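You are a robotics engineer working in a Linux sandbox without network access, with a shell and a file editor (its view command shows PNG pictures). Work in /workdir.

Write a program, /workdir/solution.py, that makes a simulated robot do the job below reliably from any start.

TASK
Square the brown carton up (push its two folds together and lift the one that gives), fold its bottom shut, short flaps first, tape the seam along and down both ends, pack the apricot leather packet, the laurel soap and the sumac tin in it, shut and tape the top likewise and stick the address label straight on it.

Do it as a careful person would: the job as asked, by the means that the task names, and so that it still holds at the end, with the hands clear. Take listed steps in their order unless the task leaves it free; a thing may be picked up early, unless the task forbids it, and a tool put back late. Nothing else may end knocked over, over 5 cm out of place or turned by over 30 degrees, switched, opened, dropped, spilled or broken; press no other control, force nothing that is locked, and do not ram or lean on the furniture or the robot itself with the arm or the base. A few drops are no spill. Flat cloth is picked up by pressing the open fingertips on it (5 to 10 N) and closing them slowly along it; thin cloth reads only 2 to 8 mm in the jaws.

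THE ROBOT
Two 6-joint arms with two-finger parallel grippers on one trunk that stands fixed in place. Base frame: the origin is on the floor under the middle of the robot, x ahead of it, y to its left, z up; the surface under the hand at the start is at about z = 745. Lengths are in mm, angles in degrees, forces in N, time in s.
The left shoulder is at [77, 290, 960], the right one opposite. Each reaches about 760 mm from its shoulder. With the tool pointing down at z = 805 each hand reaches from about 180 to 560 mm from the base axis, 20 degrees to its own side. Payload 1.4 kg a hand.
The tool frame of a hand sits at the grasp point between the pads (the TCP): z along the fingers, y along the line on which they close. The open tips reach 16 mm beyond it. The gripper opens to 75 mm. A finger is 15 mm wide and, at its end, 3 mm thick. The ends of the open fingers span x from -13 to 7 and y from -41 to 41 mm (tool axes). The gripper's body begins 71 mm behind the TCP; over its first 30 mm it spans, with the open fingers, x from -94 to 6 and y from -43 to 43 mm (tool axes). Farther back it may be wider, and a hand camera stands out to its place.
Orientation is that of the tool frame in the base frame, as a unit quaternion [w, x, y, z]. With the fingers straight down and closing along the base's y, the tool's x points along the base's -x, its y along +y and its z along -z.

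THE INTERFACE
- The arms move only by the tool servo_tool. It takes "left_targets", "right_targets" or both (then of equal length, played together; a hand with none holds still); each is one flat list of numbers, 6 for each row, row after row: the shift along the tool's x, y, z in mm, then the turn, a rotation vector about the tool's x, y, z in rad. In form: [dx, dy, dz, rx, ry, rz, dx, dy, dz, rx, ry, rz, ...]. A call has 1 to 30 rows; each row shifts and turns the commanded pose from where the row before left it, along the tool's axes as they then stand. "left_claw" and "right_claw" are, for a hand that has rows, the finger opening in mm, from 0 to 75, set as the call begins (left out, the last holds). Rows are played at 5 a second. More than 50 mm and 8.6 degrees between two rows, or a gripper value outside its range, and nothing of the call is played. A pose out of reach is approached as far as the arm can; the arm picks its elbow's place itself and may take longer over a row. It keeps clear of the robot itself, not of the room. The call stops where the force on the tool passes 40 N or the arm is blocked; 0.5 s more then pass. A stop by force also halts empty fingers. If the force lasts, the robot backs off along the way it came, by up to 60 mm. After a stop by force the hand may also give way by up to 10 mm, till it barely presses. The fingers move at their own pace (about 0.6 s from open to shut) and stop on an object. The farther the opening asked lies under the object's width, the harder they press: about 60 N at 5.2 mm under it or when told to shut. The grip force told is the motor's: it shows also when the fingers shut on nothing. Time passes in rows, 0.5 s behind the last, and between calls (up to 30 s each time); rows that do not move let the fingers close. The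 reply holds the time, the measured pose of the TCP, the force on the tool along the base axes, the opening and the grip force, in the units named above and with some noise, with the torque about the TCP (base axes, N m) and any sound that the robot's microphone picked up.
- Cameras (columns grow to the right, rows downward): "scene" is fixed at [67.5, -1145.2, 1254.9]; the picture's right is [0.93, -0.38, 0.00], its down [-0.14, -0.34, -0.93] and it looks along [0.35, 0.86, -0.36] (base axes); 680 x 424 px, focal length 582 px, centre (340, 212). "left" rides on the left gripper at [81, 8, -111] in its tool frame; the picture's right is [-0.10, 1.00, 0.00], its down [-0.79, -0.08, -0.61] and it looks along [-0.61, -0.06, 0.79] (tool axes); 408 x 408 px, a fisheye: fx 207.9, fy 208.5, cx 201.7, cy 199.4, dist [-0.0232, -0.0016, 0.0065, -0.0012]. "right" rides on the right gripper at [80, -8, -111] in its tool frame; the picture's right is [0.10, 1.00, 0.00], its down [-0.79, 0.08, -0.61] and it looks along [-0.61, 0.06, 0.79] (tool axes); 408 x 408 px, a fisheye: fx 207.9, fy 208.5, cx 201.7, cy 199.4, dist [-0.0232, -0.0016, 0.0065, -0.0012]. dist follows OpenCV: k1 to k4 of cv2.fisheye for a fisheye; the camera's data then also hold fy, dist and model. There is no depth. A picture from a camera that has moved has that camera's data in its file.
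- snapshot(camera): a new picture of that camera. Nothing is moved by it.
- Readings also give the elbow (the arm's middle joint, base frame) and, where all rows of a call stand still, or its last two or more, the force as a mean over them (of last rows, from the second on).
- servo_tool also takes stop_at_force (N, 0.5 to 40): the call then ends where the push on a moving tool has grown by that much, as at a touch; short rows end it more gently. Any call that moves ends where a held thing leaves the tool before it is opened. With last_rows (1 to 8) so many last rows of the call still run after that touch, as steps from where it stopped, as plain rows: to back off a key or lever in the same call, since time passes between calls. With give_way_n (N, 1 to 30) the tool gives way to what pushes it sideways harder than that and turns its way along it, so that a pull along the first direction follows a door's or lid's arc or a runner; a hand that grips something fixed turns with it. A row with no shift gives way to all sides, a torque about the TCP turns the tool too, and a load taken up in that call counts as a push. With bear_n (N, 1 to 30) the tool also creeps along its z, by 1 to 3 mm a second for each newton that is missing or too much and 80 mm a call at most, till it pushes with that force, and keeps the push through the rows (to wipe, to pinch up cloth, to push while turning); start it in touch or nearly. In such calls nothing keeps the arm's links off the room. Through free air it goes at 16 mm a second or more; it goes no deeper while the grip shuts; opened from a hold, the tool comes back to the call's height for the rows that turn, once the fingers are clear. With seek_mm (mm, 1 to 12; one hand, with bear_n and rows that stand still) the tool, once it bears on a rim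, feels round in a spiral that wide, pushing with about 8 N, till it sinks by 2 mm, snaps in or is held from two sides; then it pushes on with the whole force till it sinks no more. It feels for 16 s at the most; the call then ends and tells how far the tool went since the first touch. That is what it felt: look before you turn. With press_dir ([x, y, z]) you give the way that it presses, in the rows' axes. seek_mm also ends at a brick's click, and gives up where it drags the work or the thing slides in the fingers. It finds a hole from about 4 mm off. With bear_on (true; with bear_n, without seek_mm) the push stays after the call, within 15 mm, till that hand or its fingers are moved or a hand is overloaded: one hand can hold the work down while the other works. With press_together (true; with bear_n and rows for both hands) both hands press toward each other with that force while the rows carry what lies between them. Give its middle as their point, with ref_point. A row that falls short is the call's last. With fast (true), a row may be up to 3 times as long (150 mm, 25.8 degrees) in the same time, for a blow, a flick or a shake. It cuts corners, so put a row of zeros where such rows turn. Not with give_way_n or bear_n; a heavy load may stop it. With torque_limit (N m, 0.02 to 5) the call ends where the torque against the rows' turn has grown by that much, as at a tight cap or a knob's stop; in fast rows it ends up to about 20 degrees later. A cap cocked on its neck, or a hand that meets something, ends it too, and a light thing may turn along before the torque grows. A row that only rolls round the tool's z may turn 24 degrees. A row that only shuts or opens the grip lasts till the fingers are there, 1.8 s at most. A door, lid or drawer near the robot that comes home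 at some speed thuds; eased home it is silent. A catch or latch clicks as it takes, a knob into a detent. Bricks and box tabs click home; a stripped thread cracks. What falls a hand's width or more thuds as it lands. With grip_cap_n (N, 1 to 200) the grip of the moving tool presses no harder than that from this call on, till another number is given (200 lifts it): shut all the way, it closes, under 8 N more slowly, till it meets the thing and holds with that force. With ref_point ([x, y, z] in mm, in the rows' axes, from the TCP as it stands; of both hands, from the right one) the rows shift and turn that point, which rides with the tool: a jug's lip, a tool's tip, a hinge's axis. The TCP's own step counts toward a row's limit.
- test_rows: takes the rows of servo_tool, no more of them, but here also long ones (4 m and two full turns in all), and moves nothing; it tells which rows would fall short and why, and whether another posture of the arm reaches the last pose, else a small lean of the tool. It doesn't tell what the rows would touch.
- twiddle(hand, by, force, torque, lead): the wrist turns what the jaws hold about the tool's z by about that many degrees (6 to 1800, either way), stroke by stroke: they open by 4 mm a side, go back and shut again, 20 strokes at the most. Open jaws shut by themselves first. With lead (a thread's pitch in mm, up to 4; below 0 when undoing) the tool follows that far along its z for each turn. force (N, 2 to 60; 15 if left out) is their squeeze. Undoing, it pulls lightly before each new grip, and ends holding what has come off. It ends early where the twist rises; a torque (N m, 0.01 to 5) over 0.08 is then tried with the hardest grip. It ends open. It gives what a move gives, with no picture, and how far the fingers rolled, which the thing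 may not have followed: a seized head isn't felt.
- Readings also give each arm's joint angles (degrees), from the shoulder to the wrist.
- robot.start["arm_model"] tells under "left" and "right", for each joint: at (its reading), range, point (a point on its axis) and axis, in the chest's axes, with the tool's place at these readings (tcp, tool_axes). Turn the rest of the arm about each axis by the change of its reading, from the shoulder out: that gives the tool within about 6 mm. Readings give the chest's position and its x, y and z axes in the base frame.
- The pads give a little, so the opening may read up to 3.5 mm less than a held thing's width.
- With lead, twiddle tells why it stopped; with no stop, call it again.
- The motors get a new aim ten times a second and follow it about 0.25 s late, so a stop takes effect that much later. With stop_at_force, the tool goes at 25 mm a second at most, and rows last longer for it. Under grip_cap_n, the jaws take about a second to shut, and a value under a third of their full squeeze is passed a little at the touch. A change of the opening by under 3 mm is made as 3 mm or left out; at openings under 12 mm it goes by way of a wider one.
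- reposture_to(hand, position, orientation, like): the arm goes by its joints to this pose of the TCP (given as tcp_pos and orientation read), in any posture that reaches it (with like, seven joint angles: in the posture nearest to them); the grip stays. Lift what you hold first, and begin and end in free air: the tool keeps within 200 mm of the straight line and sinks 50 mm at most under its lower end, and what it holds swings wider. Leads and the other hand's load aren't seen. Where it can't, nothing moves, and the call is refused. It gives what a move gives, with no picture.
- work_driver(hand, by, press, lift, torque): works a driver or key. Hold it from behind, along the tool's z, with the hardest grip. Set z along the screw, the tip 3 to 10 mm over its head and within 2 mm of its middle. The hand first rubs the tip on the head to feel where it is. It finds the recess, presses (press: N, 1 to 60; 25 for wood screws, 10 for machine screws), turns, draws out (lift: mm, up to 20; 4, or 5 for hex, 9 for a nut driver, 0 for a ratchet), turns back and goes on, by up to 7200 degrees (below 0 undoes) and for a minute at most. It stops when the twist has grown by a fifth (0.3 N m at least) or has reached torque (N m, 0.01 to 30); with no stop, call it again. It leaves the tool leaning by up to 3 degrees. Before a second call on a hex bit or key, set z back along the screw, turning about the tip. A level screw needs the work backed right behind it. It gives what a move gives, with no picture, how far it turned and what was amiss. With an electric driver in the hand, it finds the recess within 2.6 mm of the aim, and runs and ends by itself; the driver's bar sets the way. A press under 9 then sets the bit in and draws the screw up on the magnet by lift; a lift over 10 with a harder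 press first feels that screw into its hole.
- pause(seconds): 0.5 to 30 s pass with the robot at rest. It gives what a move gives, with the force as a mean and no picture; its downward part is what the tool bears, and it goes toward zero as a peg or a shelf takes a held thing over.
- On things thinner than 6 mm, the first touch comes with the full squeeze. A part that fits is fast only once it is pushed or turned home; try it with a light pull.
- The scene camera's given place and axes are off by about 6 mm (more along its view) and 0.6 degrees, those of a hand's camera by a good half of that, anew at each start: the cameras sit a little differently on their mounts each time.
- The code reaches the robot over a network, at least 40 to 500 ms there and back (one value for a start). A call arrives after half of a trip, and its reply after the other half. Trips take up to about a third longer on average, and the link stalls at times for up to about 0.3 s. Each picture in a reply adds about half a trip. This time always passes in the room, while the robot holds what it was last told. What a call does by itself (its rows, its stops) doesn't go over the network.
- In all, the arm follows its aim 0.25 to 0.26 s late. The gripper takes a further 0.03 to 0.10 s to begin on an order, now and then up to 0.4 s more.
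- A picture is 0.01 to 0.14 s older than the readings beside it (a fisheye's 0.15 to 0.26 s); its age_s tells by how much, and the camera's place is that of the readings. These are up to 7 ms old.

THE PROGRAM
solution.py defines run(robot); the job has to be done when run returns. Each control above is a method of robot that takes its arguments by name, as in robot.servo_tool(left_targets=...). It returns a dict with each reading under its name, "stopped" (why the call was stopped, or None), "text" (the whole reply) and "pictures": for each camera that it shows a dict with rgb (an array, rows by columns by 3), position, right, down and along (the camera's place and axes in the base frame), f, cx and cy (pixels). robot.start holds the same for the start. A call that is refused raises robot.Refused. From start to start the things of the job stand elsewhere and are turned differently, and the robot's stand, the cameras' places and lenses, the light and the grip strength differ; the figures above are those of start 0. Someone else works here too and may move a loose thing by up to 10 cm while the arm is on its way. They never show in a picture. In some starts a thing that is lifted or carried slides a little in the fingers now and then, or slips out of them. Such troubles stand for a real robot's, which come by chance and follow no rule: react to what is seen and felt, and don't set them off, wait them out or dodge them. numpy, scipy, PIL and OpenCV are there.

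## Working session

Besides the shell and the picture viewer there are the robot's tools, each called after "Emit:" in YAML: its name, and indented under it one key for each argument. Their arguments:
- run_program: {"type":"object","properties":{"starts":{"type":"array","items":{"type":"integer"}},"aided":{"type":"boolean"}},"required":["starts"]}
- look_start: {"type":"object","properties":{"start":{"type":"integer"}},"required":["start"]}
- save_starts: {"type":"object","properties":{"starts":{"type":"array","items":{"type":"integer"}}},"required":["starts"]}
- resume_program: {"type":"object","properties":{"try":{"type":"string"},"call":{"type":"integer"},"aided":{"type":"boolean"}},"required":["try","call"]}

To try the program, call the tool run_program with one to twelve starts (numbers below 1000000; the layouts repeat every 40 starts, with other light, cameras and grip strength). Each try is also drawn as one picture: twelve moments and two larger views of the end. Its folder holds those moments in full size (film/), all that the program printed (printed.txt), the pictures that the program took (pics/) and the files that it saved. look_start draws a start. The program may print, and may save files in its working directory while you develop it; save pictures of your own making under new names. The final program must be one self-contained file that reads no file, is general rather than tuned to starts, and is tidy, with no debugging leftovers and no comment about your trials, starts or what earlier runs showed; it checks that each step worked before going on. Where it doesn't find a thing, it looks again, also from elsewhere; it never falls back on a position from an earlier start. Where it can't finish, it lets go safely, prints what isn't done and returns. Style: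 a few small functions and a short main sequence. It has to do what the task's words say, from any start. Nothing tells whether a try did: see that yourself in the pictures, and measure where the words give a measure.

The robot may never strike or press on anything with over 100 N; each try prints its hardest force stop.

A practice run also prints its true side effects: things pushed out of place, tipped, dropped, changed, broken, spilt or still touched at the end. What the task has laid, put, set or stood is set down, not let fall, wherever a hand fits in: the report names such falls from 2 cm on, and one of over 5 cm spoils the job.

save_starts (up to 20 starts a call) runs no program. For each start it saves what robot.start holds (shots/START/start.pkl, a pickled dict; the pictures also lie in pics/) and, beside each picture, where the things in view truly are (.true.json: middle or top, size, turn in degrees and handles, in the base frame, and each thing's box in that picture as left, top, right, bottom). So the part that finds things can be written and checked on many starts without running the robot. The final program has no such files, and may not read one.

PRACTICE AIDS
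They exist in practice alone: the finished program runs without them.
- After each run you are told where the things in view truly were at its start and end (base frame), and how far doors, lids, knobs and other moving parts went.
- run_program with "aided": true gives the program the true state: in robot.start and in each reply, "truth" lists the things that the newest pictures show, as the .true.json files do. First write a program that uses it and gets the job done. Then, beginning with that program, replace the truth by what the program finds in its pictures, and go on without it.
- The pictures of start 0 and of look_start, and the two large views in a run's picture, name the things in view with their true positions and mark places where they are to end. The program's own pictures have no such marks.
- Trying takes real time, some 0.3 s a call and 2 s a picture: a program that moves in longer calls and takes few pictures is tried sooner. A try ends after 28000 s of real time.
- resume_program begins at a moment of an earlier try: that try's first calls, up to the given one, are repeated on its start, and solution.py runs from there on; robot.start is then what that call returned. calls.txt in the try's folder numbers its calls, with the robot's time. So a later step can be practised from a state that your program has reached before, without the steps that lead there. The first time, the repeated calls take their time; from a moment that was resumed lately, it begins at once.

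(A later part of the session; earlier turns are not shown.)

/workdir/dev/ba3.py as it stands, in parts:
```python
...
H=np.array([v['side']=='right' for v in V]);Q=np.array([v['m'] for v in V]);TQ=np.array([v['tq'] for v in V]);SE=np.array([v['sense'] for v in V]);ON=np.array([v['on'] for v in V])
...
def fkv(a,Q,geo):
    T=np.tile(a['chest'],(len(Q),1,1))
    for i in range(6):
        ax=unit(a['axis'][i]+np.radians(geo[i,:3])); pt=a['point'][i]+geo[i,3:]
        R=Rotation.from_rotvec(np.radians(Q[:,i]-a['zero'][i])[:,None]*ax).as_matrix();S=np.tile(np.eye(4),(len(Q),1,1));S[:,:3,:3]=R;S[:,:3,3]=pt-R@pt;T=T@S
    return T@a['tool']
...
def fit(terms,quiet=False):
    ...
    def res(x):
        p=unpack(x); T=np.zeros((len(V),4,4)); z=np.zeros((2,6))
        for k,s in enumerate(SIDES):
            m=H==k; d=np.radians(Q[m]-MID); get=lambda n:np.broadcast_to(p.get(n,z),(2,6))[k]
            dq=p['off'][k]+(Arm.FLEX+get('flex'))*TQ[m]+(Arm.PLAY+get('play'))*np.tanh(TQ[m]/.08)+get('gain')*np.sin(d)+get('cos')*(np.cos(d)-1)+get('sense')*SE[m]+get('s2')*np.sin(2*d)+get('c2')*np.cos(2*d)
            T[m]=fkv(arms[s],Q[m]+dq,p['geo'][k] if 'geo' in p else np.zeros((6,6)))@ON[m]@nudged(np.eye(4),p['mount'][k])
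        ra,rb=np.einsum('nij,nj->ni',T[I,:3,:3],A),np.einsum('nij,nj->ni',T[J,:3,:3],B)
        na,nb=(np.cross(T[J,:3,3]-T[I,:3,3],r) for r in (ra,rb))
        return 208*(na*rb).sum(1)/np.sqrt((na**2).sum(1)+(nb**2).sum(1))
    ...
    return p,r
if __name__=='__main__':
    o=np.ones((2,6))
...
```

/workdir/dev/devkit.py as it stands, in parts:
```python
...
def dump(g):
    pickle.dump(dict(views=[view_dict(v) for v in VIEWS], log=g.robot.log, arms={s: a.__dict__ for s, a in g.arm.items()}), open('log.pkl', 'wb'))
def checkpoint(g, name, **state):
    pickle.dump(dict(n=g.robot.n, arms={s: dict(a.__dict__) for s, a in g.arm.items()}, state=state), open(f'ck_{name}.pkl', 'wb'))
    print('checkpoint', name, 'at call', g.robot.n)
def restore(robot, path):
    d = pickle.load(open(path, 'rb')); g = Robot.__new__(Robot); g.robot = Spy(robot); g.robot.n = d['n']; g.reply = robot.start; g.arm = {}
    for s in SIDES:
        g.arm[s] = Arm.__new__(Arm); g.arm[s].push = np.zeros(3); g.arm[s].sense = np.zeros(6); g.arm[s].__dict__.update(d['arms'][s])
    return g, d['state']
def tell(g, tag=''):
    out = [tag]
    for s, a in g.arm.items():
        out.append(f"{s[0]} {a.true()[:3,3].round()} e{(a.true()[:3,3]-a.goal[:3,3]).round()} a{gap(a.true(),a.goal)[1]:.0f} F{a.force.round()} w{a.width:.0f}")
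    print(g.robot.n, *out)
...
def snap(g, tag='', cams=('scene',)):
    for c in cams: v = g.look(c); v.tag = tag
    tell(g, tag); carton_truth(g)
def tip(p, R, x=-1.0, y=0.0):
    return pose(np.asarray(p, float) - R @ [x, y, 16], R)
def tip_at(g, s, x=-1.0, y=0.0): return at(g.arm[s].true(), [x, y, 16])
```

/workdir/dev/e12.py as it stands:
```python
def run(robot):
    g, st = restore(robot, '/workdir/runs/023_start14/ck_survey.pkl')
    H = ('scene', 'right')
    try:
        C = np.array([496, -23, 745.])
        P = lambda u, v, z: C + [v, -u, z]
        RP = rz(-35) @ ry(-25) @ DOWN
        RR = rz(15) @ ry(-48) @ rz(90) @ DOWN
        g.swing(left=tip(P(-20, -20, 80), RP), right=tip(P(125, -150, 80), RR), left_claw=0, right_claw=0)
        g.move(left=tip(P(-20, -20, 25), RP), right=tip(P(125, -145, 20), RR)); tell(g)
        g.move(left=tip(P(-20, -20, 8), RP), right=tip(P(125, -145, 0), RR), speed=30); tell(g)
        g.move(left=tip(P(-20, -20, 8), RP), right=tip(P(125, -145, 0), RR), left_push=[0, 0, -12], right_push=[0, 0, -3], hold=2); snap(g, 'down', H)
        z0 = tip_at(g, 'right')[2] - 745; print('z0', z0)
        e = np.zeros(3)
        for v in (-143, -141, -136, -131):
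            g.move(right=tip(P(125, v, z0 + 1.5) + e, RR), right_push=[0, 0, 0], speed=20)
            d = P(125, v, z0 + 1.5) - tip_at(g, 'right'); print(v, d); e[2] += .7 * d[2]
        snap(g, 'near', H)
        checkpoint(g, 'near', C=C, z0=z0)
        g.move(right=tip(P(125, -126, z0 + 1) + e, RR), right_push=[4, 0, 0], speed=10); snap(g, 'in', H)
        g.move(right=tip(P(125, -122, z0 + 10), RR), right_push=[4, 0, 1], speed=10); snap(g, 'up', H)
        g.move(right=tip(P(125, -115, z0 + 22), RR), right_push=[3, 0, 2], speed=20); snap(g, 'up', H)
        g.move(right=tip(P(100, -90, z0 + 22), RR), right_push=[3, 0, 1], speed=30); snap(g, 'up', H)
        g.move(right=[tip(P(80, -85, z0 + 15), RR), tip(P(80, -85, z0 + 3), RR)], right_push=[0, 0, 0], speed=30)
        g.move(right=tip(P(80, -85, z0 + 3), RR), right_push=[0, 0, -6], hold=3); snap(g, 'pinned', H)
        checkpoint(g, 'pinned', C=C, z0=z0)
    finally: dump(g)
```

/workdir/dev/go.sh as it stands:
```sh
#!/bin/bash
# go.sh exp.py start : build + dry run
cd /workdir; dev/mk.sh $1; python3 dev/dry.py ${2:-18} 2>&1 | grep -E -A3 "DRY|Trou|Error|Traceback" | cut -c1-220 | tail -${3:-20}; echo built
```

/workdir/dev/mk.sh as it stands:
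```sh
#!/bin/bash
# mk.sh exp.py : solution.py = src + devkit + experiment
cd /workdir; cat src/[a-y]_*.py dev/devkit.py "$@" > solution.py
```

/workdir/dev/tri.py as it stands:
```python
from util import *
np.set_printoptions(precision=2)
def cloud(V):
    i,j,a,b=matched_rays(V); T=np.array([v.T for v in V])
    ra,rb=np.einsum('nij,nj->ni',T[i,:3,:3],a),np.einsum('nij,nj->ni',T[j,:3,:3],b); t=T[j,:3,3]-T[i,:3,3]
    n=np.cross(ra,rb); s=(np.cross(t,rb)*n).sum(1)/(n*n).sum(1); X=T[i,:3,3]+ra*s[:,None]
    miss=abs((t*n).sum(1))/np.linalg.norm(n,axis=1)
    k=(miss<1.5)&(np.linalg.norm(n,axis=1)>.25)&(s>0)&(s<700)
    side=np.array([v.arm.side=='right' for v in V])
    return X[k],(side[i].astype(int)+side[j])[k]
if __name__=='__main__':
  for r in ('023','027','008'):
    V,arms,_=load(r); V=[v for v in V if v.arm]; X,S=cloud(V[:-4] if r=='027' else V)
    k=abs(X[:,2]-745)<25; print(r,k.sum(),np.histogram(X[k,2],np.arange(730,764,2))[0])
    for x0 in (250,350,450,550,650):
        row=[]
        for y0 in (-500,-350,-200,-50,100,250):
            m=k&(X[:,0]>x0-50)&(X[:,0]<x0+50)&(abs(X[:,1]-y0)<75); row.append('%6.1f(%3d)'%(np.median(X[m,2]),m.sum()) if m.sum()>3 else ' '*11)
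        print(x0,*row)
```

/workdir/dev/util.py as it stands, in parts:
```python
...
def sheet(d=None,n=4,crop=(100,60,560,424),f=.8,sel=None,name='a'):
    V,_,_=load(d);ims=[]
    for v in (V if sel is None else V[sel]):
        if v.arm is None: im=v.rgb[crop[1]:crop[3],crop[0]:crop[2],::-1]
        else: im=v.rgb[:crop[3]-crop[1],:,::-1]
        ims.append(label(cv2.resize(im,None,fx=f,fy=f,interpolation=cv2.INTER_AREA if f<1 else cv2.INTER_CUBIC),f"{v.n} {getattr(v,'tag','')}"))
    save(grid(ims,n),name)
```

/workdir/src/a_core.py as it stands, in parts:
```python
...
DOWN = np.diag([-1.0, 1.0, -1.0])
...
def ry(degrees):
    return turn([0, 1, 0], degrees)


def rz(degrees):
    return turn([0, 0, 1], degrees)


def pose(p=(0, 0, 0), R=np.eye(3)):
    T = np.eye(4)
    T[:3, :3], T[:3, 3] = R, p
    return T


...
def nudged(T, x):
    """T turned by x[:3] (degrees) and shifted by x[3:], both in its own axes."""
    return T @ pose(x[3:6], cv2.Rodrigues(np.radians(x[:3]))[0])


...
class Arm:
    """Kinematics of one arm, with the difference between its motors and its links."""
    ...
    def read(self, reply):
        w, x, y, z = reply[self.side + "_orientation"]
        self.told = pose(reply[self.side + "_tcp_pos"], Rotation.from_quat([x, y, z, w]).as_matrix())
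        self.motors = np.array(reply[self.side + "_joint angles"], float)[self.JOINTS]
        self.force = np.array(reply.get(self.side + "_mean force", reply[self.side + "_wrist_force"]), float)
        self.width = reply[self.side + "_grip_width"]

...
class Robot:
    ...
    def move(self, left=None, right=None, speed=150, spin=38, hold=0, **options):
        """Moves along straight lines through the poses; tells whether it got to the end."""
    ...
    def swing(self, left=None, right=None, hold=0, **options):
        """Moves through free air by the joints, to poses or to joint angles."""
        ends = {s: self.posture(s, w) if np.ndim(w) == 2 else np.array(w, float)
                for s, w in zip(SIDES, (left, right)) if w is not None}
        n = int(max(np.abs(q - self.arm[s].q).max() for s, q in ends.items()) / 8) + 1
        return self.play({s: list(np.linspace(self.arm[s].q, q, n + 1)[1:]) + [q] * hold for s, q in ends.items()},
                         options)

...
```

View /workdir/v/a.png

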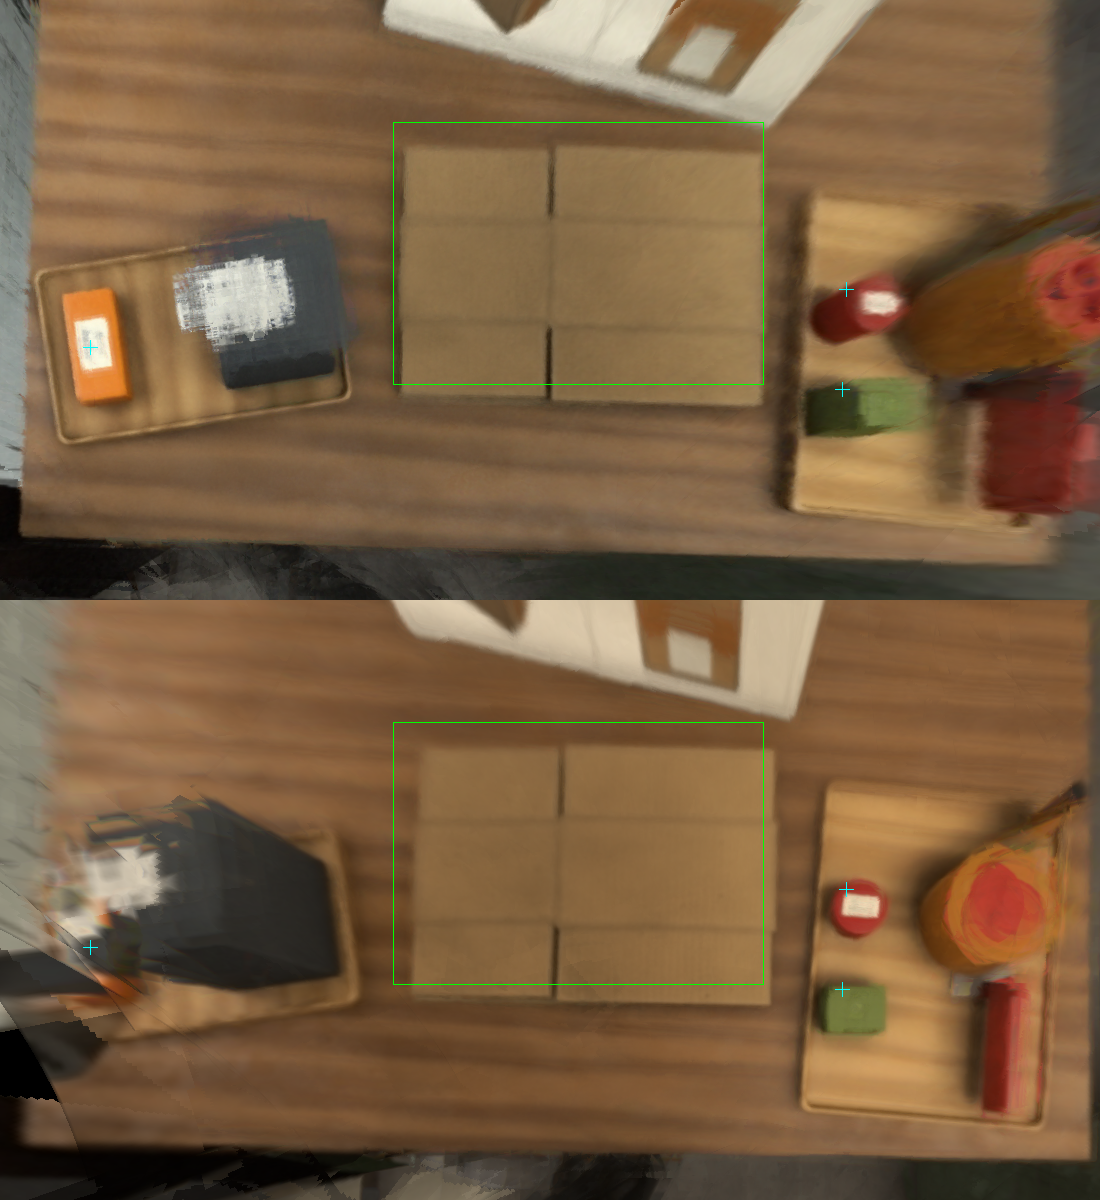

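```bash
cd /workdir/dev; python3 - <<'E'
s=open('ba3.py').read()
s=s.replace("T[m]=fkv(arms[s]","T[m]=(pose(arms[s]['point'][0]+[0,0,960])@nudged(np.eye(4),p['base'][k])@pose(-arms[s]['point'][0]-[0,0,960]) if 'base' in p else np.eye(4))@fkv(arms[s]")
s=s[:s.index("if __name__")]
open('ba3.py','w').write(s)
E
cat > ba4.py <<'E'
from ba3 import *
o=np.ones((2,6)); base=np.tile([1,1,.01,8,8,8.],(2,1)); fl=np.array([.1,.1,.1,.5,1,2])
fit(dict(base=base))
fit(dict(sense=o*.5))
fit(dict(base=base,sense=o*.5,play=o*.5,flex=o*fl))
fit(dict(base=base,sense=o*.5,play=o*.5,flex=o*fl,gain=o*2,cos=o*2),True)
p,r=fit(dict(sense=o*.5,play=o*.5,flex=o*fl,geo=np.tile([.5,.5,.5,3,3,3],(2,6,1))),True); print(p['geo'])
k=abs(r)<1; print('cross',(H[I]!=H[J])[k].sum(),k.sum())
E
python3 ba4.py
```

```text
['base'] 17074 cost 28878.0 in 10187 6517
   off [ 1.19  0.32  0.03 -0.51  2.68  3.71] [ 0.25 -0.4   0.7   2.94  1.91 -2.94]
   mount [-0.03  0.03  0.   -0.27  0.3  -2.8 ] [-0.19  0.05  0.02 -0.56  2.05  2.77]
   base [-0.15 -0.01 -0.   -5.74 -3.2   2.99] [-0.34  0.01  0.    5.75  3.2  -2.99]
['sense'] 17074 cost 28247.0 in 10361 7000
   off [ 2.38  0.01 -0.57  0.14  2.65  3.75] [-0.5   0.15  0.34  2.84  1.93 -2.9 ]
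   mount [-0.01  0.02 -0.01 -0.22  0.68 -3.32] [-0.24  0.09  0.03 -0.86  1.88  2.58]
   sense [-0.11  0.02  0.01  0.    0.02 -0.03] [-0.14 -0.02  0.08  0.08 -0.03 -0.04]
['base', 'sense', 'play', 'flex'] 17074 cost 27714.0 in 10500 7371
   off [ 1.15  0.26 -0.02 -0.9   2.67  3.72] [ 0.29  0.17  0.13  2.84  1.92 -2.93]
   mount [-0.05  0.03 -0.   -0.31  0.47 -3.9 ] [-0.19  0.07  0.   -0.71  2.11  1.94]
   base [-0.08  0.04 -0.   -5.24 -1.99  2.63] [-0.35 -0.04  0.    5.25  1.99 -2.62]
   sense [-0.11 -0.   -0.    0.    0.   -0.03] [-0.14 -0.01  0.06  0.06 -0.03 -0.03]
   play [ 0.    0.26 -0.02  0.46 -0.03 -0.  ] [0.   0.17 0.13 0.08 0.04 0.01]
   flex [ 0.   -0.01 -0.05 -0.05 -0.14 -0.  ] [ 0.   -0.03 -0.03 -0.03 -0.37  0.01]
['base', 'sense', 'play', 'flex', 'gain', 'cos'] 17074 cost 27621.0 in 10499 7463
['sense', 'play', 'flex', 'geo'] 17074 cost 27576.0 in 10520 7468
[[[-0.09 -0.02  0.   -1.41  0.23  0.  ]
  [-0.01  0.01 -0.15 -1.45  1.24  1.47]
  [ 0.01 -0.01 -0.11 -0.47  0.4   2.08]
  [ 0.   -0.   -0.15  1.31 -1.11  0.45]
  [-0.06 -0.07 -0.05 -0.61 -0.72  0.23]
  [-0.01 -0.03  0.    0.72 -1.4   0.02]]

 [[ 0.02  0.33 -0.    1.07  0.64 -0.  ]
  [ 0.13  0.06 -0.34  1.13  0.5  -3.06]
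  [ 0.09  0.04 -0.3  -0.26 -0.13 -1.45]
  [ 0.01  0.   -0.32  0.46  0.22  0.48]
  [-0.07  0.14  0.16 -0.53  1.17 -1.26]
  [-0.1  -0.09 -0.   -0.6   0.66  0.  ]]]
cross 4119 10520
```

```bash
cd /workdir
sed -i 's/C = np.array(\[496, -23, 745.\])/C = np.array([476, -32, 741.])/; s/- 745; print/- 741; print/; s/tip(P(-20, -20, 8), RP)/tip(P(-20, -20, 11), RP)/g' dev/e12.py; sed -i 's/ry(-48)/ry(-45)/' dev/e12.py; dev/go.sh dev/e12.py 14 | grep DRY
```

```text
DRY: call 29 body right j5 [ 198. -145.  871.] [ 320. -145.  750.]
DRY: call 30 body right j4 [ 166. -182.  922.] [ 325. -144.  750.]
DRY: call 31 body right j4 [ 169. -181.  922.] [ 332. -142.  754.]
DRY: call 32 body right j4 [ 171. -181.  919.] [ 333. -144.  750.]
DRY: call 33 body right j4 [ 176. -180.  921.] [ 340. -142.  754.]
DRY: call 34 body right j4 [ 180. -179.  919.] [ 347. -143.  754.]
```

Emit:
resume_program:
  try: "023_start14"
  call: 25
  aided: true

```text
start 14: the program ran to its end; ended at 75 s after 28 calls; force stops 0; side effects: parcel left is still touched; parcel front bottom is still touched; picture: runs/028_start14/film.png
truly, at the start (base frame, mm): apricot leather packet middle [402.0, 390.0, 760.0], turned -170.0 degrees; brown carton inside top [446.0, -24.0, 823.0], turned -90.0 degrees; laurel soap middle [360.0, -362.0, 766.0], turned -90.0 degrees; sumac tin middle [460.0, -366.0, 763.0], turned -94.0 degrees; address label middle [427.0, 255.0, 825.0], turned -170.0 degrees; brown carton back bottom flap middle [402.0, -174.0, 756.0], turned to 0.0 degrees (shut 90.0, open 0.0); brown carton right bottom flap middle [406.0, -209.0, 749.0], turned to -0.0 degrees (shut 90.0, open 0.0); brown carton left bottom flap middle [406.0, 11.0, 753.0], turned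 to 0.0 degrees (shut 90.0, open 0.0); label feeder middle [433.0, 222.0, 787.0], turned -170.0 degrees; brown carton front bottom flap middle [402.0, -24.0, 747.0], turned to 0.0 degrees (shut 90.0, open 0.0); brown carton back wall middle [496.0, -173.0, 756.0], turned to 178.0 degrees (shut 90.0, open 0.0); brown carton right wall middle [496.0, -209.0, 749.0], turned to 2.0 degrees (shut 90.0, open 0.0); brown carton left wall middle [495.0, 12.0, 753.0], turned to 2.0 degrees (shut 90.0, open 0.0); label tray middle [420.0, 297.0, 751.0], turned -170.0 degrees; brown carton back top flap middle [590.0, -173.0, 756.0], turned to 0.0 degrees (shut 90.0, open 0.0); brown carton right top flap middle [586.0, -208.0, 749.0], turned to -0.0 degrees (shut 90.0, open 0.0)
truly, at the end (base frame, mm): brown carton middle [513.0, -11.0, 747.0], turned -82.0 degrees; apricot leather packet middle [402.0, 390.0, 760.0], turned -170.0 degrees; brown carton inside top [464.0, -19.0, 823.0], turned -82.0 degrees; laurel soap middle [360.0, -362.0, 766.0], turned -90.0 degrees; sumac tin middle [460.0, -366.0, 763.0], turned -94.0 degrees; address label middle [427.0, 255.0, 825.0], turned -170.0 degrees; brown carton left wall middle [508.0, 23.0, 753.0], turned to 2.0 degrees (shut 90.0, open 0.0); brown carton left bottom flap middle [419.0, 10.0, 753.0], turned to 0.0 degrees (shut 90.0, open 0.0); brown carton back bottom flap middle [442.0, -173.0, 757.0], turned to -1.3 degrees (shut 90.0, open 0.0); brown carton right bottom flap middle [451.0, -208.0, 749.0], turned to -0.0 degrees (shut 90.0, open 0.0); brown carton left top flap middle [596.0, 36.0, 753.0], turned to 0.0 degrees (shut 90.0, open 0.0); brown carton front top flap middle [605.0, 2.0, 747.0], turned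 to 0.0 degrees (shut 90.0, open 0.0); brown carton back wall middle [535.0, -160.0, 756.0], turned to 178.0 degrees (shut 90.0, open 0.0); brown carton right wall middle [540.0, -195.0, 749.0], turned to 2.0 degrees (shut 90.0, open 0.0); label feeder middle [433.0, 222.0, 787.0], turned -170.0 degrees; brown carton back top flap middle [627.0, -146.0, 756.0], turned to 0.0 degrees (shut 90.0, open 0.0)
truly, parts that move: brown carton back bottom flap turns from 90 (shut) to 0 (open) degrees: 0 at the start, -11 to 0.4 on the way, -1.3 at the end; brown carton right bottom flap turns from 90 (shut) to 0 (open) degrees: -0 at the start, -0 to -0 on the way, -0 at the end; brown carton left bottom flap turns from 90 (shut) to 0 (open) degrees: 0 at the start, 0 to 0 on the way, 0 at the end; brown carton front bottom flap turns from 90 (shut) to 0 (open) degrees: 0 at the start, 0 to 0 on the way, 0 at the end; brown carton back wall turns from 90 (shut) to 0 (open) degrees: 178 at the start, 178 to 178 on the way, 178 at the end; brown carton right wall turns from 90 (shut) to 0 (open) degrees: 2 at the start, 2 to 2 on the way, 2 at the end; brown carton left wall turns from 90 (shut) to 0 (open) degrees: 2 at the start, 2 to 2 on the way, 2 at the end; brown carton back top flap turns from 90 (shut) to 0 (open) degrees: 0 at the start, 0 to 0 on the way, 0 at the end
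27  l [450.  -7. 779.] e[ 1.  0. -1.] a0 F[-5.  4.  2.] w0 r [ 322. -160.  773.] e[2. 1. 1.] a0 F[-2. -1.  4.] w0
28  l [449.  -8. 767.] e[-0. -0.  1.] a0 F[-0.  1.  2.] w0 r [ 321. -161.  756.] e[ 1. -0.  4.] a1 F[-4. -1.  8.] w0
31 down l [448.  -7. 765.] e[-2.  1. -1.] a1 F[-1.  1. 16.] w0 r [ 321. -160.  755.] e[0. 1. 3.] a1 F[-5. -1. 10.] w0
     B178 Bb0 Bt0 C[496 -24 747]y-90t0 Fb0 Ft0 L2 Lb0 Lt0 R2 Rb-0
z0 3.0986462399743004
-143 [-1.6  0.8 -1.4]
-141 [ 0.2 -0.8  0.4]
-136 [ 4.2 -0.8  0.2]
-131 [5.2 0.1 0.3]
37 near l [448.  -7. 765.] e[-2.  0. -1.] a1 F[-1.  0. 16.] w0 r [ 329. -161.  757.] e[-5. -0.  0.] a1 F[-16.  -1.   7.] w0
     B178 Bb0 Bt0 C[496 -24 747]y-90t0 Fb0 Ft0 L2 Lb0 Lt0 R2 Rb-0
checkpoint near at call 37
40 in l [448.  -7. 765.] e[-1.  0. -1.] a0 F[ 0.  0. 15.] w0 r [ 341. -161.  757.] e[1. 0. 1.] a1 F[-4. -1.  1.] w0
     B178 Bb0 Bt0 C[496 -24 747]y-90t0 Ft0 L2 Lb0 Lt0 R2 Rb-0
43 up l [450.  -8. 765.] e[-0.  0. -1.] a1 F[ 1. -0. 13.] w0 r [ 345. -162.  765.] e[ 1. -1. -0.] a1 F[-2. -1. -4.] w0
     B178 Bb-5 Bt0 C[498 -24 747]y-89t0 Ft0 L2 Lb0 Lt0 R2 Rb-0
46 up l [450.  -8. 765.] e[ 0. -1. -1.] a1 F[ 0.  1. 12.] w0 r [ 348. -164.  774.] e[-2. -3. -4.] a2 F[ -2.   1. -11.] w0
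     B178 Bb-11 Bt0 C[499 -24 747]y-89t0 Ft0 L2 Lb0 Lt0 R2 Rb-0
49 up l [456.  -7. 765.] e[ 6.  1. -1.] a2 F[ 0.  1. 11.] w0 r [ 363. -160.  767.] e[-12. -24. -11.] a6 F[-3. -4. -0.] w0
     B178 Bb-5 Bt0 C[507 -18 747]y-85t0 Ft0 L2 Lb0 Lt0 R2 Rb-0
53 pinned l [460.  -3. 765.] e[10.  5. -1.] a3 F[ 1.  2. 12.] w0 r [ 372. -140.  757.] e[ -8. -24.  -1.] a6 F[-9. -7. 12.] w0
     B178 Bb-1 Bt0 C[513 -11 747]y-82t0 Ft0 L2 Lb0 Lt0 R2 Rb-0
checkpoint pinned at call 53
```

```bash
cd /workdir/dev; python3 -c "
from util import *
sheet(n=6,f=.65,crop=(150,100,560,424))
"
```

```text
(no output)
```

View /workdir/v/a.png

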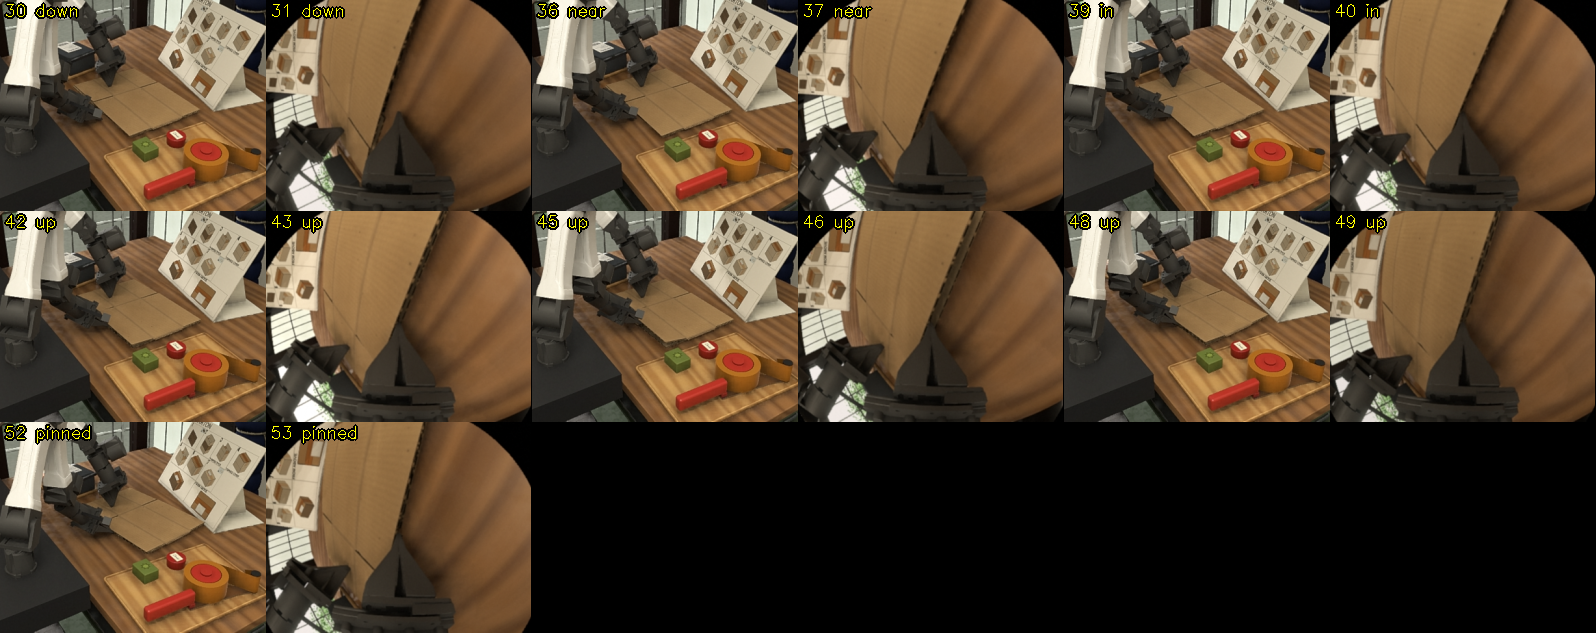

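```bash
cd /workdir; cat > dev/e15.py <<'E'
def run(robot):
    g, st = restore(robot, '/workdir/runs/023_start14/ck_survey.pkl')
    H = ('scene', 'right')
    try:
        C = np.array([476, -32, 741.])
        P = lambda u, v, z: C + [v, -u, z]
        RP = rz(-25) @ ry(-30) @ DOWN
        RR = rz(10) @ ry(-55) @ rz(-90) @ DOWN
        k = -np.sign(RR[2, 1]); W = 70
        low = lambda u, v, z, w=W: tip(P(u, v, z), RR, -1, k * (w / 2 + 1.5))
        g.swing(left=tip(P(50, 20, 80), RP), right=low(125, -145, 60), left_claw=70, right_claw=W)
        g.move(left=tip(P(50, 20, 25), RP), right=low(125, -145, 15)); tell(g)
        g.move(left=tip(P(50, 20, 12), RP), right=low(125, -145, 0), speed=30); tell(g)
        g.move(left=tip(P(50, 20, 12), RP), right=low(125, -145, 0), left_push=[0, 0, -16], right_push=[0, 0, -2], hold=2); snap(g, 'down', H)
        z0 = tip_at(g, 'right', -1, k * (W / 2 + 1.5))[2] - 741; print('z0', z0)
        g.move(right=low(125, -144, z0 + 3), right_push=[0, 0, 0], speed=20); tell(g)
        g.move(right=low(125, -127, z0 + 3), speed=20); snap(g, 'near', H)
        checkpoint(g, 'near', C=C, z0=z0)
        g.move(right=low(125, -124, z0 + 7), right_push=[3, 0, 0], speed=10); snap(g, 'in', H)
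        for a in (12, 24, 36):
            r = np.radians(a)
            g.move(right=low(125, -55.5 - 68 * np.cos(r), z0 + 6 + 68 * np.sin(r)), right_push=[3, 0, 2], speed=15); snap(g, a, H)
        checkpoint(g, 'bent', C=C, z0=z0)
    finally: dump(g)
E
dev/go.sh dev/e15.py 14 40| grep DRY
```

```text
(no output)
```

Emit:
resume_program:
  try: "023_start14"
  call: 25
  aided: true

```text
start 14: the program crashed; ended at 47 s after 2 calls; force stops 0; side effects: none; picture: runs/029_start14/film.png
truly, at the start (base frame, mm): apricot leather packet middle [402.0, 390.0, 760.0], turned -170.0 degrees; brown carton inside top [446.0, -24.0, 823.0], turned -90.0 degrees; laurel soap middle [360.0, -362.0, 766.0], turned -90.0 degrees; sumac tin middle [460.0, -366.0, 763.0], turned -94.0 degrees; address label middle [427.0, 255.0, 825.0], turned -170.0 degrees; brown carton back bottom flap middle [402.0, -174.0, 756.0], turned to 0.0 degrees (shut 90.0, open 0.0); brown carton right bottom flap middle [406.0, -209.0, 749.0], turned to -0.0 degrees (shut 90.0, open 0.0); brown carton left bottom flap middle [406.0, 11.0, 753.0], turned to 0.0 degrees (shut 90.0, open 0.0); label feeder middle [433.0, 222.0, 787.0], turned -170.0 degrees; brown carton front bottom flap middle [402.0, -24.0, 747.0], turned to 0.0 degrees (shut 90.0, open 0.0); brown carton back wall middle [496.0, -173.0, 756.0], turned to 178.0 degrees (shut 90.0, open 0.0); brown carton right wall middle [496.0, -209.0, 749.0], turned to 2.0 degrees (shut 90.0, open 0.0); brown carton left wall middle [495.0, 12.0, 753.0], turned to 2.0 degrees (shut 90.0, open 0.0); label tray middle [420.0, 297.0, 751.0], turned -170.0 degrees; brown carton back top flap middle [590.0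, -173.0, 756.0], turned to 0.0 degrees (shut 90.0, open 0.0); brown carton right top flap middle [586.0, -208.0, 749.0], turned to -0.0 degrees (shut 90.0, open 0.0)
truly, at the end (base frame, mm): brown carton middle [496.0, -23.0, 747.0], turned -90.0 degrees; apricot leather packet middle [402.0, 390.0, 760.0], turned -170.0 degrees; brown carton inside top [446.0, -24.0, 823.0], turned -90.0 degrees; laurel soap middle [360.0, -362.0, 766.0], turned -90.0 degrees; sumac tin middle [460.0, -366.0, 763.0], turned -94.0 degrees; address label middle [427.0, 255.0, 825.0], turned -170.0 degrees; brown carton back bottom flap middle [402.0, -174.0, 756.0], turned to 0.0 degrees (shut 90.0, open 0.0); brown carton left wall middle [495.0, 12.0, 753.0], turned to 2.0 degrees (shut 90.0, open 0.0); brown carton right bottom flap middle [406.0, -209.0, 749.0], turned to -0.0 degrees (shut 90.0, open 0.0); brown carton back wall middle [496.0, -173.0, 756.0], turned to 178.0 degrees (shut 90.0, open 0.0); brown carton front top flap middle [589.0, -23.0, 747.0], turned to 0.0 degrees (shut 90.0, open 0.0); brown carton front bottom flap middle [402.0, -24.0, 747.0], turned to 0.0 degrees (shut 90.0, open 0.0); brown carton left top flap middle [585.0, 12.0, 753.0], turned to 0.0 degrees (shut 90.0, open 0.0); brown carton left bottom flap middle [406.0, 11.0, 753.0], turned to 0.0 degrees (shut 90.0, open 0.0); brown carton back top flap middle [590.0, -173.0, 756.0], turned to 0.0 degrees (shut 90.0, open 0.0); brown carton right wall middle [496.0, -209.0, 749.0], turned to 2.0 degrees (shut 90.0, open 0.0)
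truly, parts that move: brown carton back bottom flap turns from 90 (shut) to 0 (open) degrees: 0 at the start, 0 to 0 on the way, 0 at the end; brown carton right bottom flap turns from 90 (shut) to 0 (open) degrees: -0 at the start, -0 to -0 on the way, -0 at the end; brown carton left bottom flap turns from 90 (shut) to 0 (open) degrees: 0 at the start, 0 to 0 on the way, 0 at the end; brown carton front bottom flap turns from 90 (shut) to 0 (open) degrees: 0 at the start, 0 to 0 on the way, 0 at the end; brown carton back wall turns from 90 (shut) to 0 (open) degrees: 178 at the start, 178 to 178 on the way, 178 at the end; brown carton right wall turns from 90 (shut) to 0 (open) degrees: 2 at the start, 2 to 2 on the way, 2 at the end; brown carton left wall turns from 90 (shut) to 0 (open) degrees: 2 at the start, 2 to 2 on the way, 2 at the end; brown carton back top flap turns from 90 (shut) to 0 (open) degrees: 0 at the start, 0 to 0 on the way, 0 at the end
27  l [488. -79. 778.] e[-0. -1. -1.] a0 F[ 2. -1.  1.] w70 r [ 341. -153.  795.] e[2. 2. 0.] a1 F[-1.  0.  2.] w70
Traceback (most recent call last):
  File "solution.py", line 489, in run
    g.move(left=tip(P(50, 20, 12), RP), right=low(125, -145, 0), speed=30); tell(g)
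    ~~~~~~^^^^^^^^^^^^^^^^^^^^^^^^^^^^^^^^^^^^^^^^^^^^^^^^^^^^^^^^^^^^^^^^
  File "solution.py", line 205, in move
    return self.play({s: self.solve(s, r + r[-1:] * hold) for s, r in rows.items()}, options)
                         ~~~~~~~~~~^^^^^^^^^^^^^^^^^^^^^^
  File "solution.py", line 213, in solve
    raise Trouble(f"the {side} hand cannot reach {T[:3, 3].round()}")
<run_path>.Trouble: the right hand cannot reach [ 339. -155.  780.]
```

```bash
cd /workdir/dev; python3 -c "
from util import *
sheet(n=6,f=.65,crop=(150,100,560,424))
"
```

```text
Traceback (most recent call last):
  File "<string>", line 3, in <module>
    sheet(n=6,f=.65,crop=(150,100,560,424))
    ~~~~~^^^^^^^^^^^^^^^^^^^^^^^^^^^^^^^^^^
  File "/workdir/dev/util.py", line 47, in sheet
    save(grid(ims,n),name)
         ~~~~^^^^^^^
  File "/workdir/dev/util.py", line 16, in grid
    h=max(i.shape[0] for i in ims); w=max(i.shape[1] for i in ims)
ValueError: max() iterable argument is empty
```

View /workdir/v/a.png

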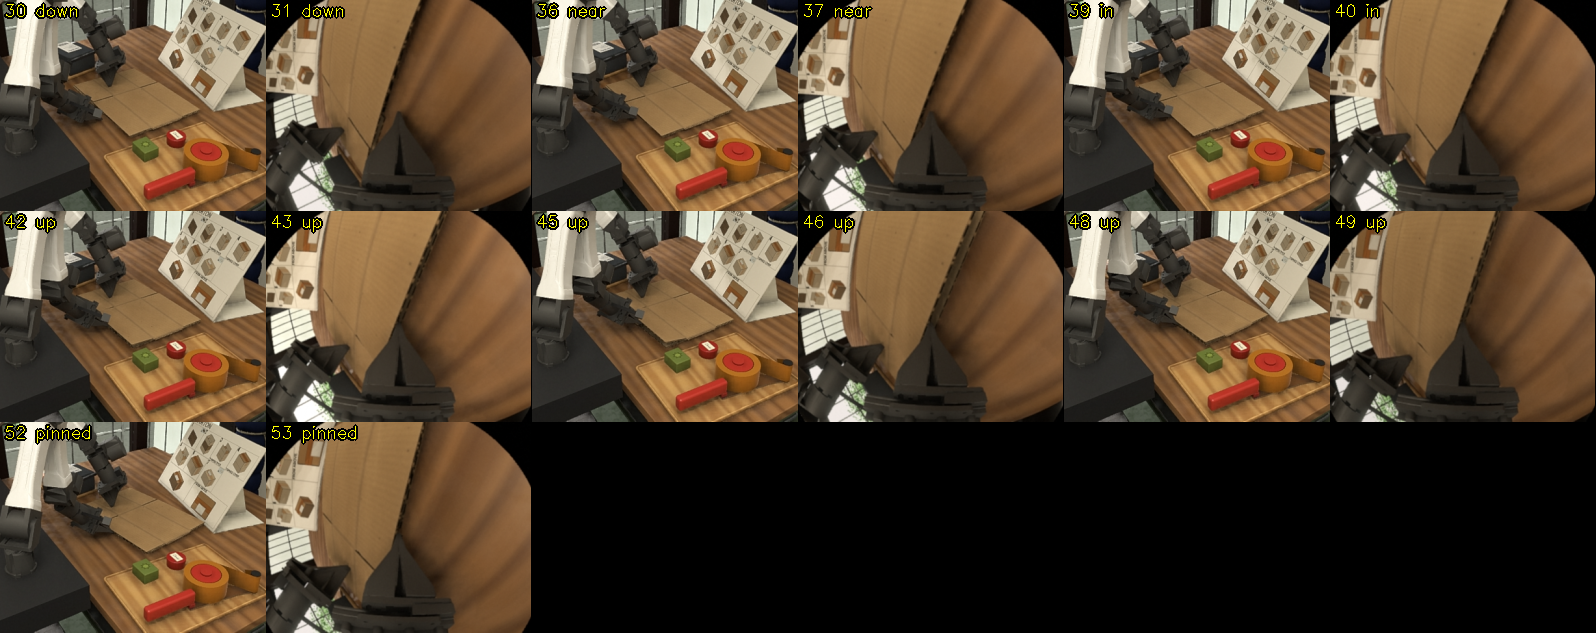

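```bash
cd /workdir; cat > dev/go.sh <<'E'
#!/bin/bash
# go.sh exp.py start : build + dry run
cd /workdir; rm -f v/a.png; dev/mk.sh $1; python3 dev/dry.py ${2:-14} > /tmp/dry.txt 2>&1; grep -E "DRY" /tmp/dry.txt | cut -c1-160 | head -${3:-14}; grep -A40 Traceback /tmp/dry.txt | grep -v '\^\^' | tail -9 | cut -c1-200; echo built
E
sed -i 's/rz(10) @ ry(-55)/rz(15) @ ry(-50)/' dev/e15.py; dev/go.sh dev/e15.py 14
```

```text
DRY: call 29 table left body [433. -49. 757.]
built
```

Emit:
resume_program:
  try: "023_start14"
  call: 25
  aided: true

```text
start 14: the program ran to its end; ended at 67 s after 22 calls; force stops 0; side effects: parcel back is still touched; parcel left is still touched; picture: runs/030_start14/film.png
truly, at the start (base frame, mm): apricot leather packet middle [402.0, 390.0, 760.0], turned -170.0 degrees; brown carton inside top [446.0, -24.0, 823.0], turned -90.0 degrees; laurel soap middle [360.0, -362.0, 766.0], turned -90.0 degrees; sumac tin middle [460.0, -366.0, 763.0], turned -94.0 degrees; address label middle [427.0, 255.0, 825.0], turned -170.0 degrees; brown carton back bottom flap middle [402.0, -174.0, 756.0], turned to 0.0 degrees (shut 90.0, open 0.0); brown carton right bottom flap middle [406.0, -209.0, 749.0], turned to -0.0 degrees (shut 90.0, open 0.0); brown carton left bottom flap middle [406.0, 11.0, 753.0], turned to 0.0 degrees (shut 90.0, open 0.0); label feeder middle [433.0, 222.0, 787.0], turned -170.0 degrees; brown carton front bottom flap middle [402.0, -24.0, 747.0], turned to 0.0 degrees (shut 90.0, open 0.0); brown carton back wall middle [496.0, -173.0, 756.0], turned to 178.0 degrees (shut 90.0, open 0.0); brown carton right wall middle [496.0, -209.0, 749.0], turned to 2.0 degrees (shut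 90.0, open 0.0); brown carton left wall middle [495.0, 12.0, 753.0], turned to 2.0 degrees (shut 90.0, open 0.0); label tray middle [420.0, 297.0, 751.0], turned -170.0 degrees; brown carton back top flap middle [590.0, -173.0, 756.0], turned to 0.0 degrees (shut 90.0, open 0.0); brown carton right top flap middle [586.0, -208.0, 749.0], turned to -0.0 degrees (shut 90.0, open 0.0)
truly, at the end (base frame, mm): brown carton middle [496.0, -24.0, 747.0], turned -90.0 degrees; apricot leather packet middle [402.0, 390.0, 760.0], turned -170.0 degrees; brown carton inside top [447.0, -24.0, 823.0], turned -90.0 degrees; laurel soap middle [360.0, -362.0, 766.0], turned -90.0 degrees; sumac tin middle [460.0, -366.0, 763.0], turned -94.0 degrees; address label middle [427.0, 255.0, 825.0], turned -170.0 degrees; brown carton left wall middle [496.0, 11.0, 753.0], turned to 2.0 degrees (shut 90.0, open 0.0); brown carton back bottom flap middle [403.0, -174.0, 756.0], turned to 0.5 degrees (shut 90.0, open 0.0); brown carton back wall middle [497.0, -174.0, 756.0], turned to 178.0 degrees (shut 90.0, open 0.0); brown carton front top flap middle [590.0, -24.0, 747.0], turned to 0.0 degrees (shut 90.0, open 0.0); brown carton front bottom flap middle [403.0, -25.0, 747.0], turned to 0.0 degrees (shut 90.0, open 0.0); brown carton right bottom flap middle [407.0, -210.0, 749.0], turned to -0.1 degrees (shut 90.0, open 0.0); brown carton left top flap middle [586.0, 11.0, 753.0], turned to 0.0 degrees (shut 90.0, open 0.0); brown carton left bottom flap middle [406.0, 11.0, 753.0], turned to 0.0 degrees (shut 90.0, open 0.0); brown carton back top flap middle [591.0, -174.0, 756.0], turned to 0.0 degrees (shut 90.0, open 0.0); brown carton right wall middle [497.0, -209.0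, 749.0], turned to 2.0 degrees (shut 90.0, open 0.0)
truly, parts that move: brown carton back bottom flap turns from 90 (shut) to 0 (open) degrees: 0 at the start, -8.4 to 0.5 on the way, 0.5 at the end; brown carton right bottom flap turns from 90 (shut) to 0 (open) degrees: -0 at the start, -0.1 to -0 on the way, -0.1 at the end; brown carton left bottom flap turns from 90 (shut) to 0 (open) degrees: 0 at the start, 0 to 0 on the way, 0 at the end; brown carton front bottom flap turns from 90 (shut) to 0 (open) degrees: 0 at the start, 0 to 0 on the way, 0 at the end; brown carton back wall turns from 90 (shut) to 0 (open) degrees: 178 at the start, 178 to 178 on the way, 178 at the end; brown carton right wall turns from 90 (shut) to 0 (open) degrees: 2 at the start, 2 to 2 on the way, 2 at the end; brown carton left wall turns from 90 (shut) to 0 (open) degrees: 2 at the start, 2 to 2 on the way, 2 at the end; brown carton back top flap turns from 90 (shut) to 0 (open) degrees: 0 at the start, 0 to 0 on the way, 0 at the end
27  l [488. -79. 777.] e[ 0. -1. -2.] a0 F[ 1. -0.  1.] w70 r [ 342. -153.  795.] e[0. 0. 1.] a1 F[-0.  0.  3.] w70
28  l [488. -79. 768.] e[ 0. -1.  2.] a0 F[0. 1. 2.] w70 r [ 341. -153.  783.] e[-0.  0.  4.] a1 F[-4. -2.  4.] w70
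31 down l [486. -78. 764.] e[-2. -0. -2.] a1 F[ 1. -1. 19.] w70 r [ 341. -152.  782.] e[-1.  1.  3.] a1 F[-4. -4.  5.] w70
     B178 Bb0 Bt0 C[496 -24 747]y-90t0 Fb0 Ft0 L2 Lb0 Lt0 R2 Rb-0
z0 2.959821727796225
32  l [485. -79. 764.] e[-3. -1. -3.] a1 F[-2.  3. 21.] w70 r [ 342. -153.  785.] e[-1. -0.  0.] a0 F[-3. -1. -3.] w70
35 near l [485. -79. 764.] e[-3. -1. -3.] a1 F[-2.  2. 19.] w70 r [ 360. -152.  787.] e[0. 1. 2.] a1 F[-1. -0.  2.] w70
     B178 Bb0 Bt0 C[496 -24 747]y-90t0 Fb0 Ft0 L2 Lb0 Lt0 R2 Rb-0
checkpoint near at call 35
38 in l [485. -79. 764.] e[-3. -1. -3.] a1 F[-2.  3. 19.] w70 r [ 362. -154.  788.] e[-0. -1. -1.] a1 F[-3.  1. -2.] w70
     B178 Bb-1 Bt0 C[496 -24 747]y-90t0 Fb0 Ft0 L2 Lb0 Lt0 R2 Rb-0
41 12 l [485. -79. 764.] e[-2. -1. -3.] a1 F[-1.  2. 19.] w70 r [ 364. -154.  799.] e[-1. -1. -4.] a1 F[-1.  1. -6.] w70
     B178 Bb-8 Bt0 C[496 -24 747]y-90t0 Fb0 Ft0 L2 Lb0 Lt0 R2 Rb-0
44 24 l [486. -79. 764.] e[-2. -1. -3.] a1 F[-0.  2. 18.] w70 r [ 363. -155.  807.] e[-6. -1. -9.] a3 F[-0.  1. -8.] w70
     B178 Bb0 Bt0 C[496 -24 747]y-90t0 Fb0 Ft0 L2 Lb0 Lt0 R2 Rb-0
47 36 l [486. -80. 764.] e[-2. -1. -3.] a1 F[-2.  2. 19.] w70 r [ 392. -151.  847.] e[16.  2. 18.] a4 F[ 0.  0. -2.] w70
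     B178 Bb0 Bt0 C[496 -24 747]y-90t0 Fb0 Ft0 L2 Lb0 Lt0 R2 Rb-0
checkpoint bent at call 47
```

```bash
cd /workdir/dev; python3 -c "
from util import *
sheet(n=4,f=1,crop=(150,60,520,380),sel=slice(4,10))
"
```

```text
(no output)
```

View /workdir/v/a.png

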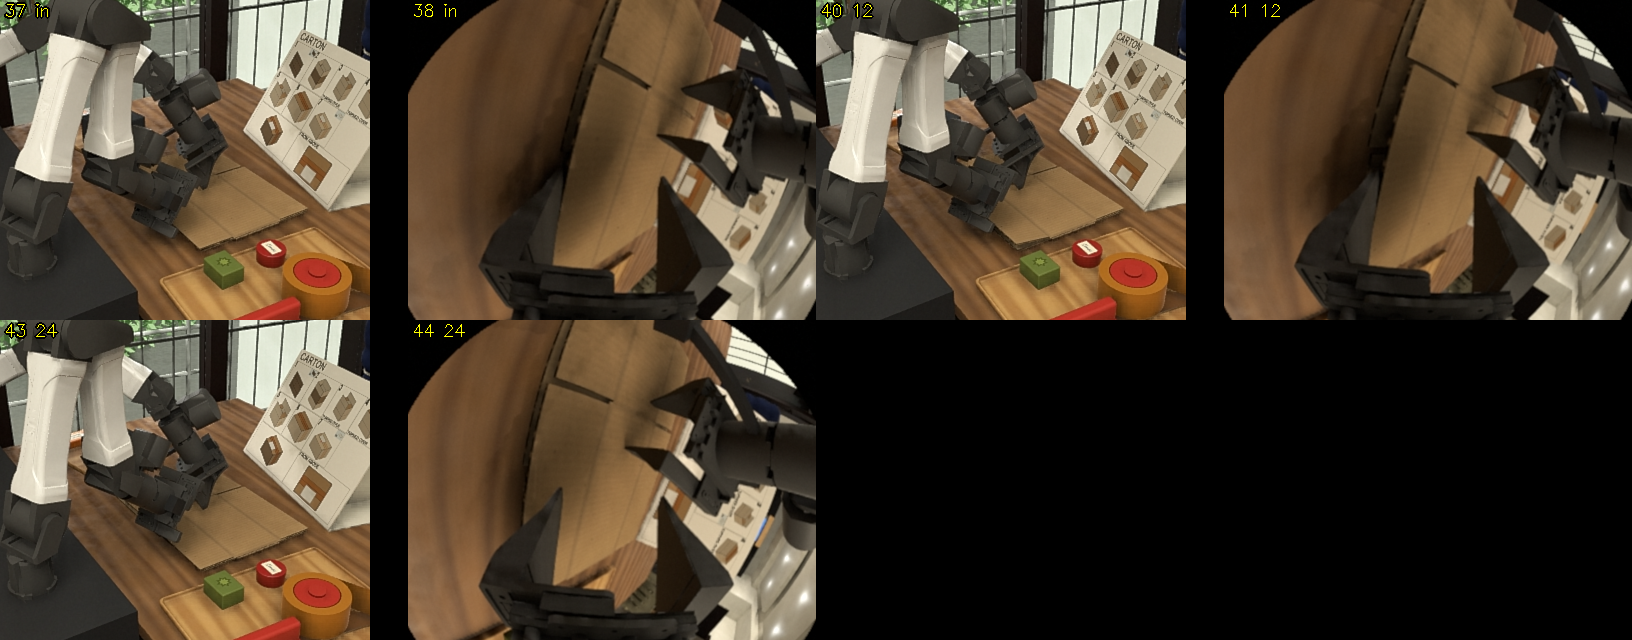

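```bash
cd /workdir; cat > dev/e15.py <<'E'
def run(robot):
    g, st = restore(robot, '/workdir/runs/023_start14/ck_survey.pkl')
    H = ('scene', 'right')
    try:
        C = np.array([476, -32, 741.])
        P = lambda u, v, z: C + [v, -u, z]
        RP = rz(-25) @ ry(-25) @ DOWN
        RR = rz(15) @ ry(-48) @ rz(-90) @ DOWN
        k = -np.sign(RR[2, 1]); W = 28
        low = lambda u, v, z, w=W, R=RR: tip(P(u, v, z), R, -1, k * (w / 2 + 1.5))
        g.swing(left=tip(P(70, 5, 80), RP), right=low(125, -143, 60), left_claw=50, right_claw=W)
        g.move(left=tip(P(70, 5, 25), RP), right=low(125, -143, 15))
        g.move(left=tip(P(70, 5, 12), RP), right=low(125, -143, 0), speed=30); tell(g)
        g.move(left=tip(P(70, 5, 12), RP), right=low(125, -143, 0), left_push=[0, 0, -20], right_push=[0, 0, -2], hold=2)
        z0 = tip_at(g, 'right', -1, k * (W / 2 + 1.5))[2] - 741; print('z0', z0)
        g.move(right=low(125, -142, z0 + 2), right_push=[0, 0, 0], speed=20); tell(g)
        g.move(right=low(125, -126, z0 + 2), speed=20)
        g.move(right=low(125, -123, z0 + 7), right_push=[6, 0, 0], speed=10); snap(g, 'in', H)
        g.move(right=low(125, -123, z0 + 12, 4), right_claw=0, right_push=[4, 0, 2], speed=15, hold=3); snap(g, 'pinch', H)
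        checkpoint(g, 'pinch', C=C, z0=z0)
        for a in (15, 25, 35, 45, 60):
            r = np.radians(a); R = rz(15) @ ry(-min(48, 90 - a)) @ rz(-90) @ DOWN
            g.move(right=low(125, -55.5 - 68 * np.cos(r), z0 + 6 + 68 * np.sin(r), 4, R), right_push=[5 * np.sin(r), 0, 5 * np.cos(r)], speed=15); snap(g, a, H[:1])
        checkpoint(g, 'bent', C=C, z0=z0)
        g.move(right=nudged(g.arm['right'].goal, [0, 0, 0, 0, 0, -30]), right_push=[0, 0, 0], right_claw=10, speed=30, hold=3); snap(g, 'free', H)
    finally: dump(g)
E
dev/go.sh dev/e15.py 14
```

```text
DRY: call 29 table left body [421. -66. 740.]
DRY: call 30 body right j4 [ 176. -250.  921.] [ 341. -145.  773.]
built
```

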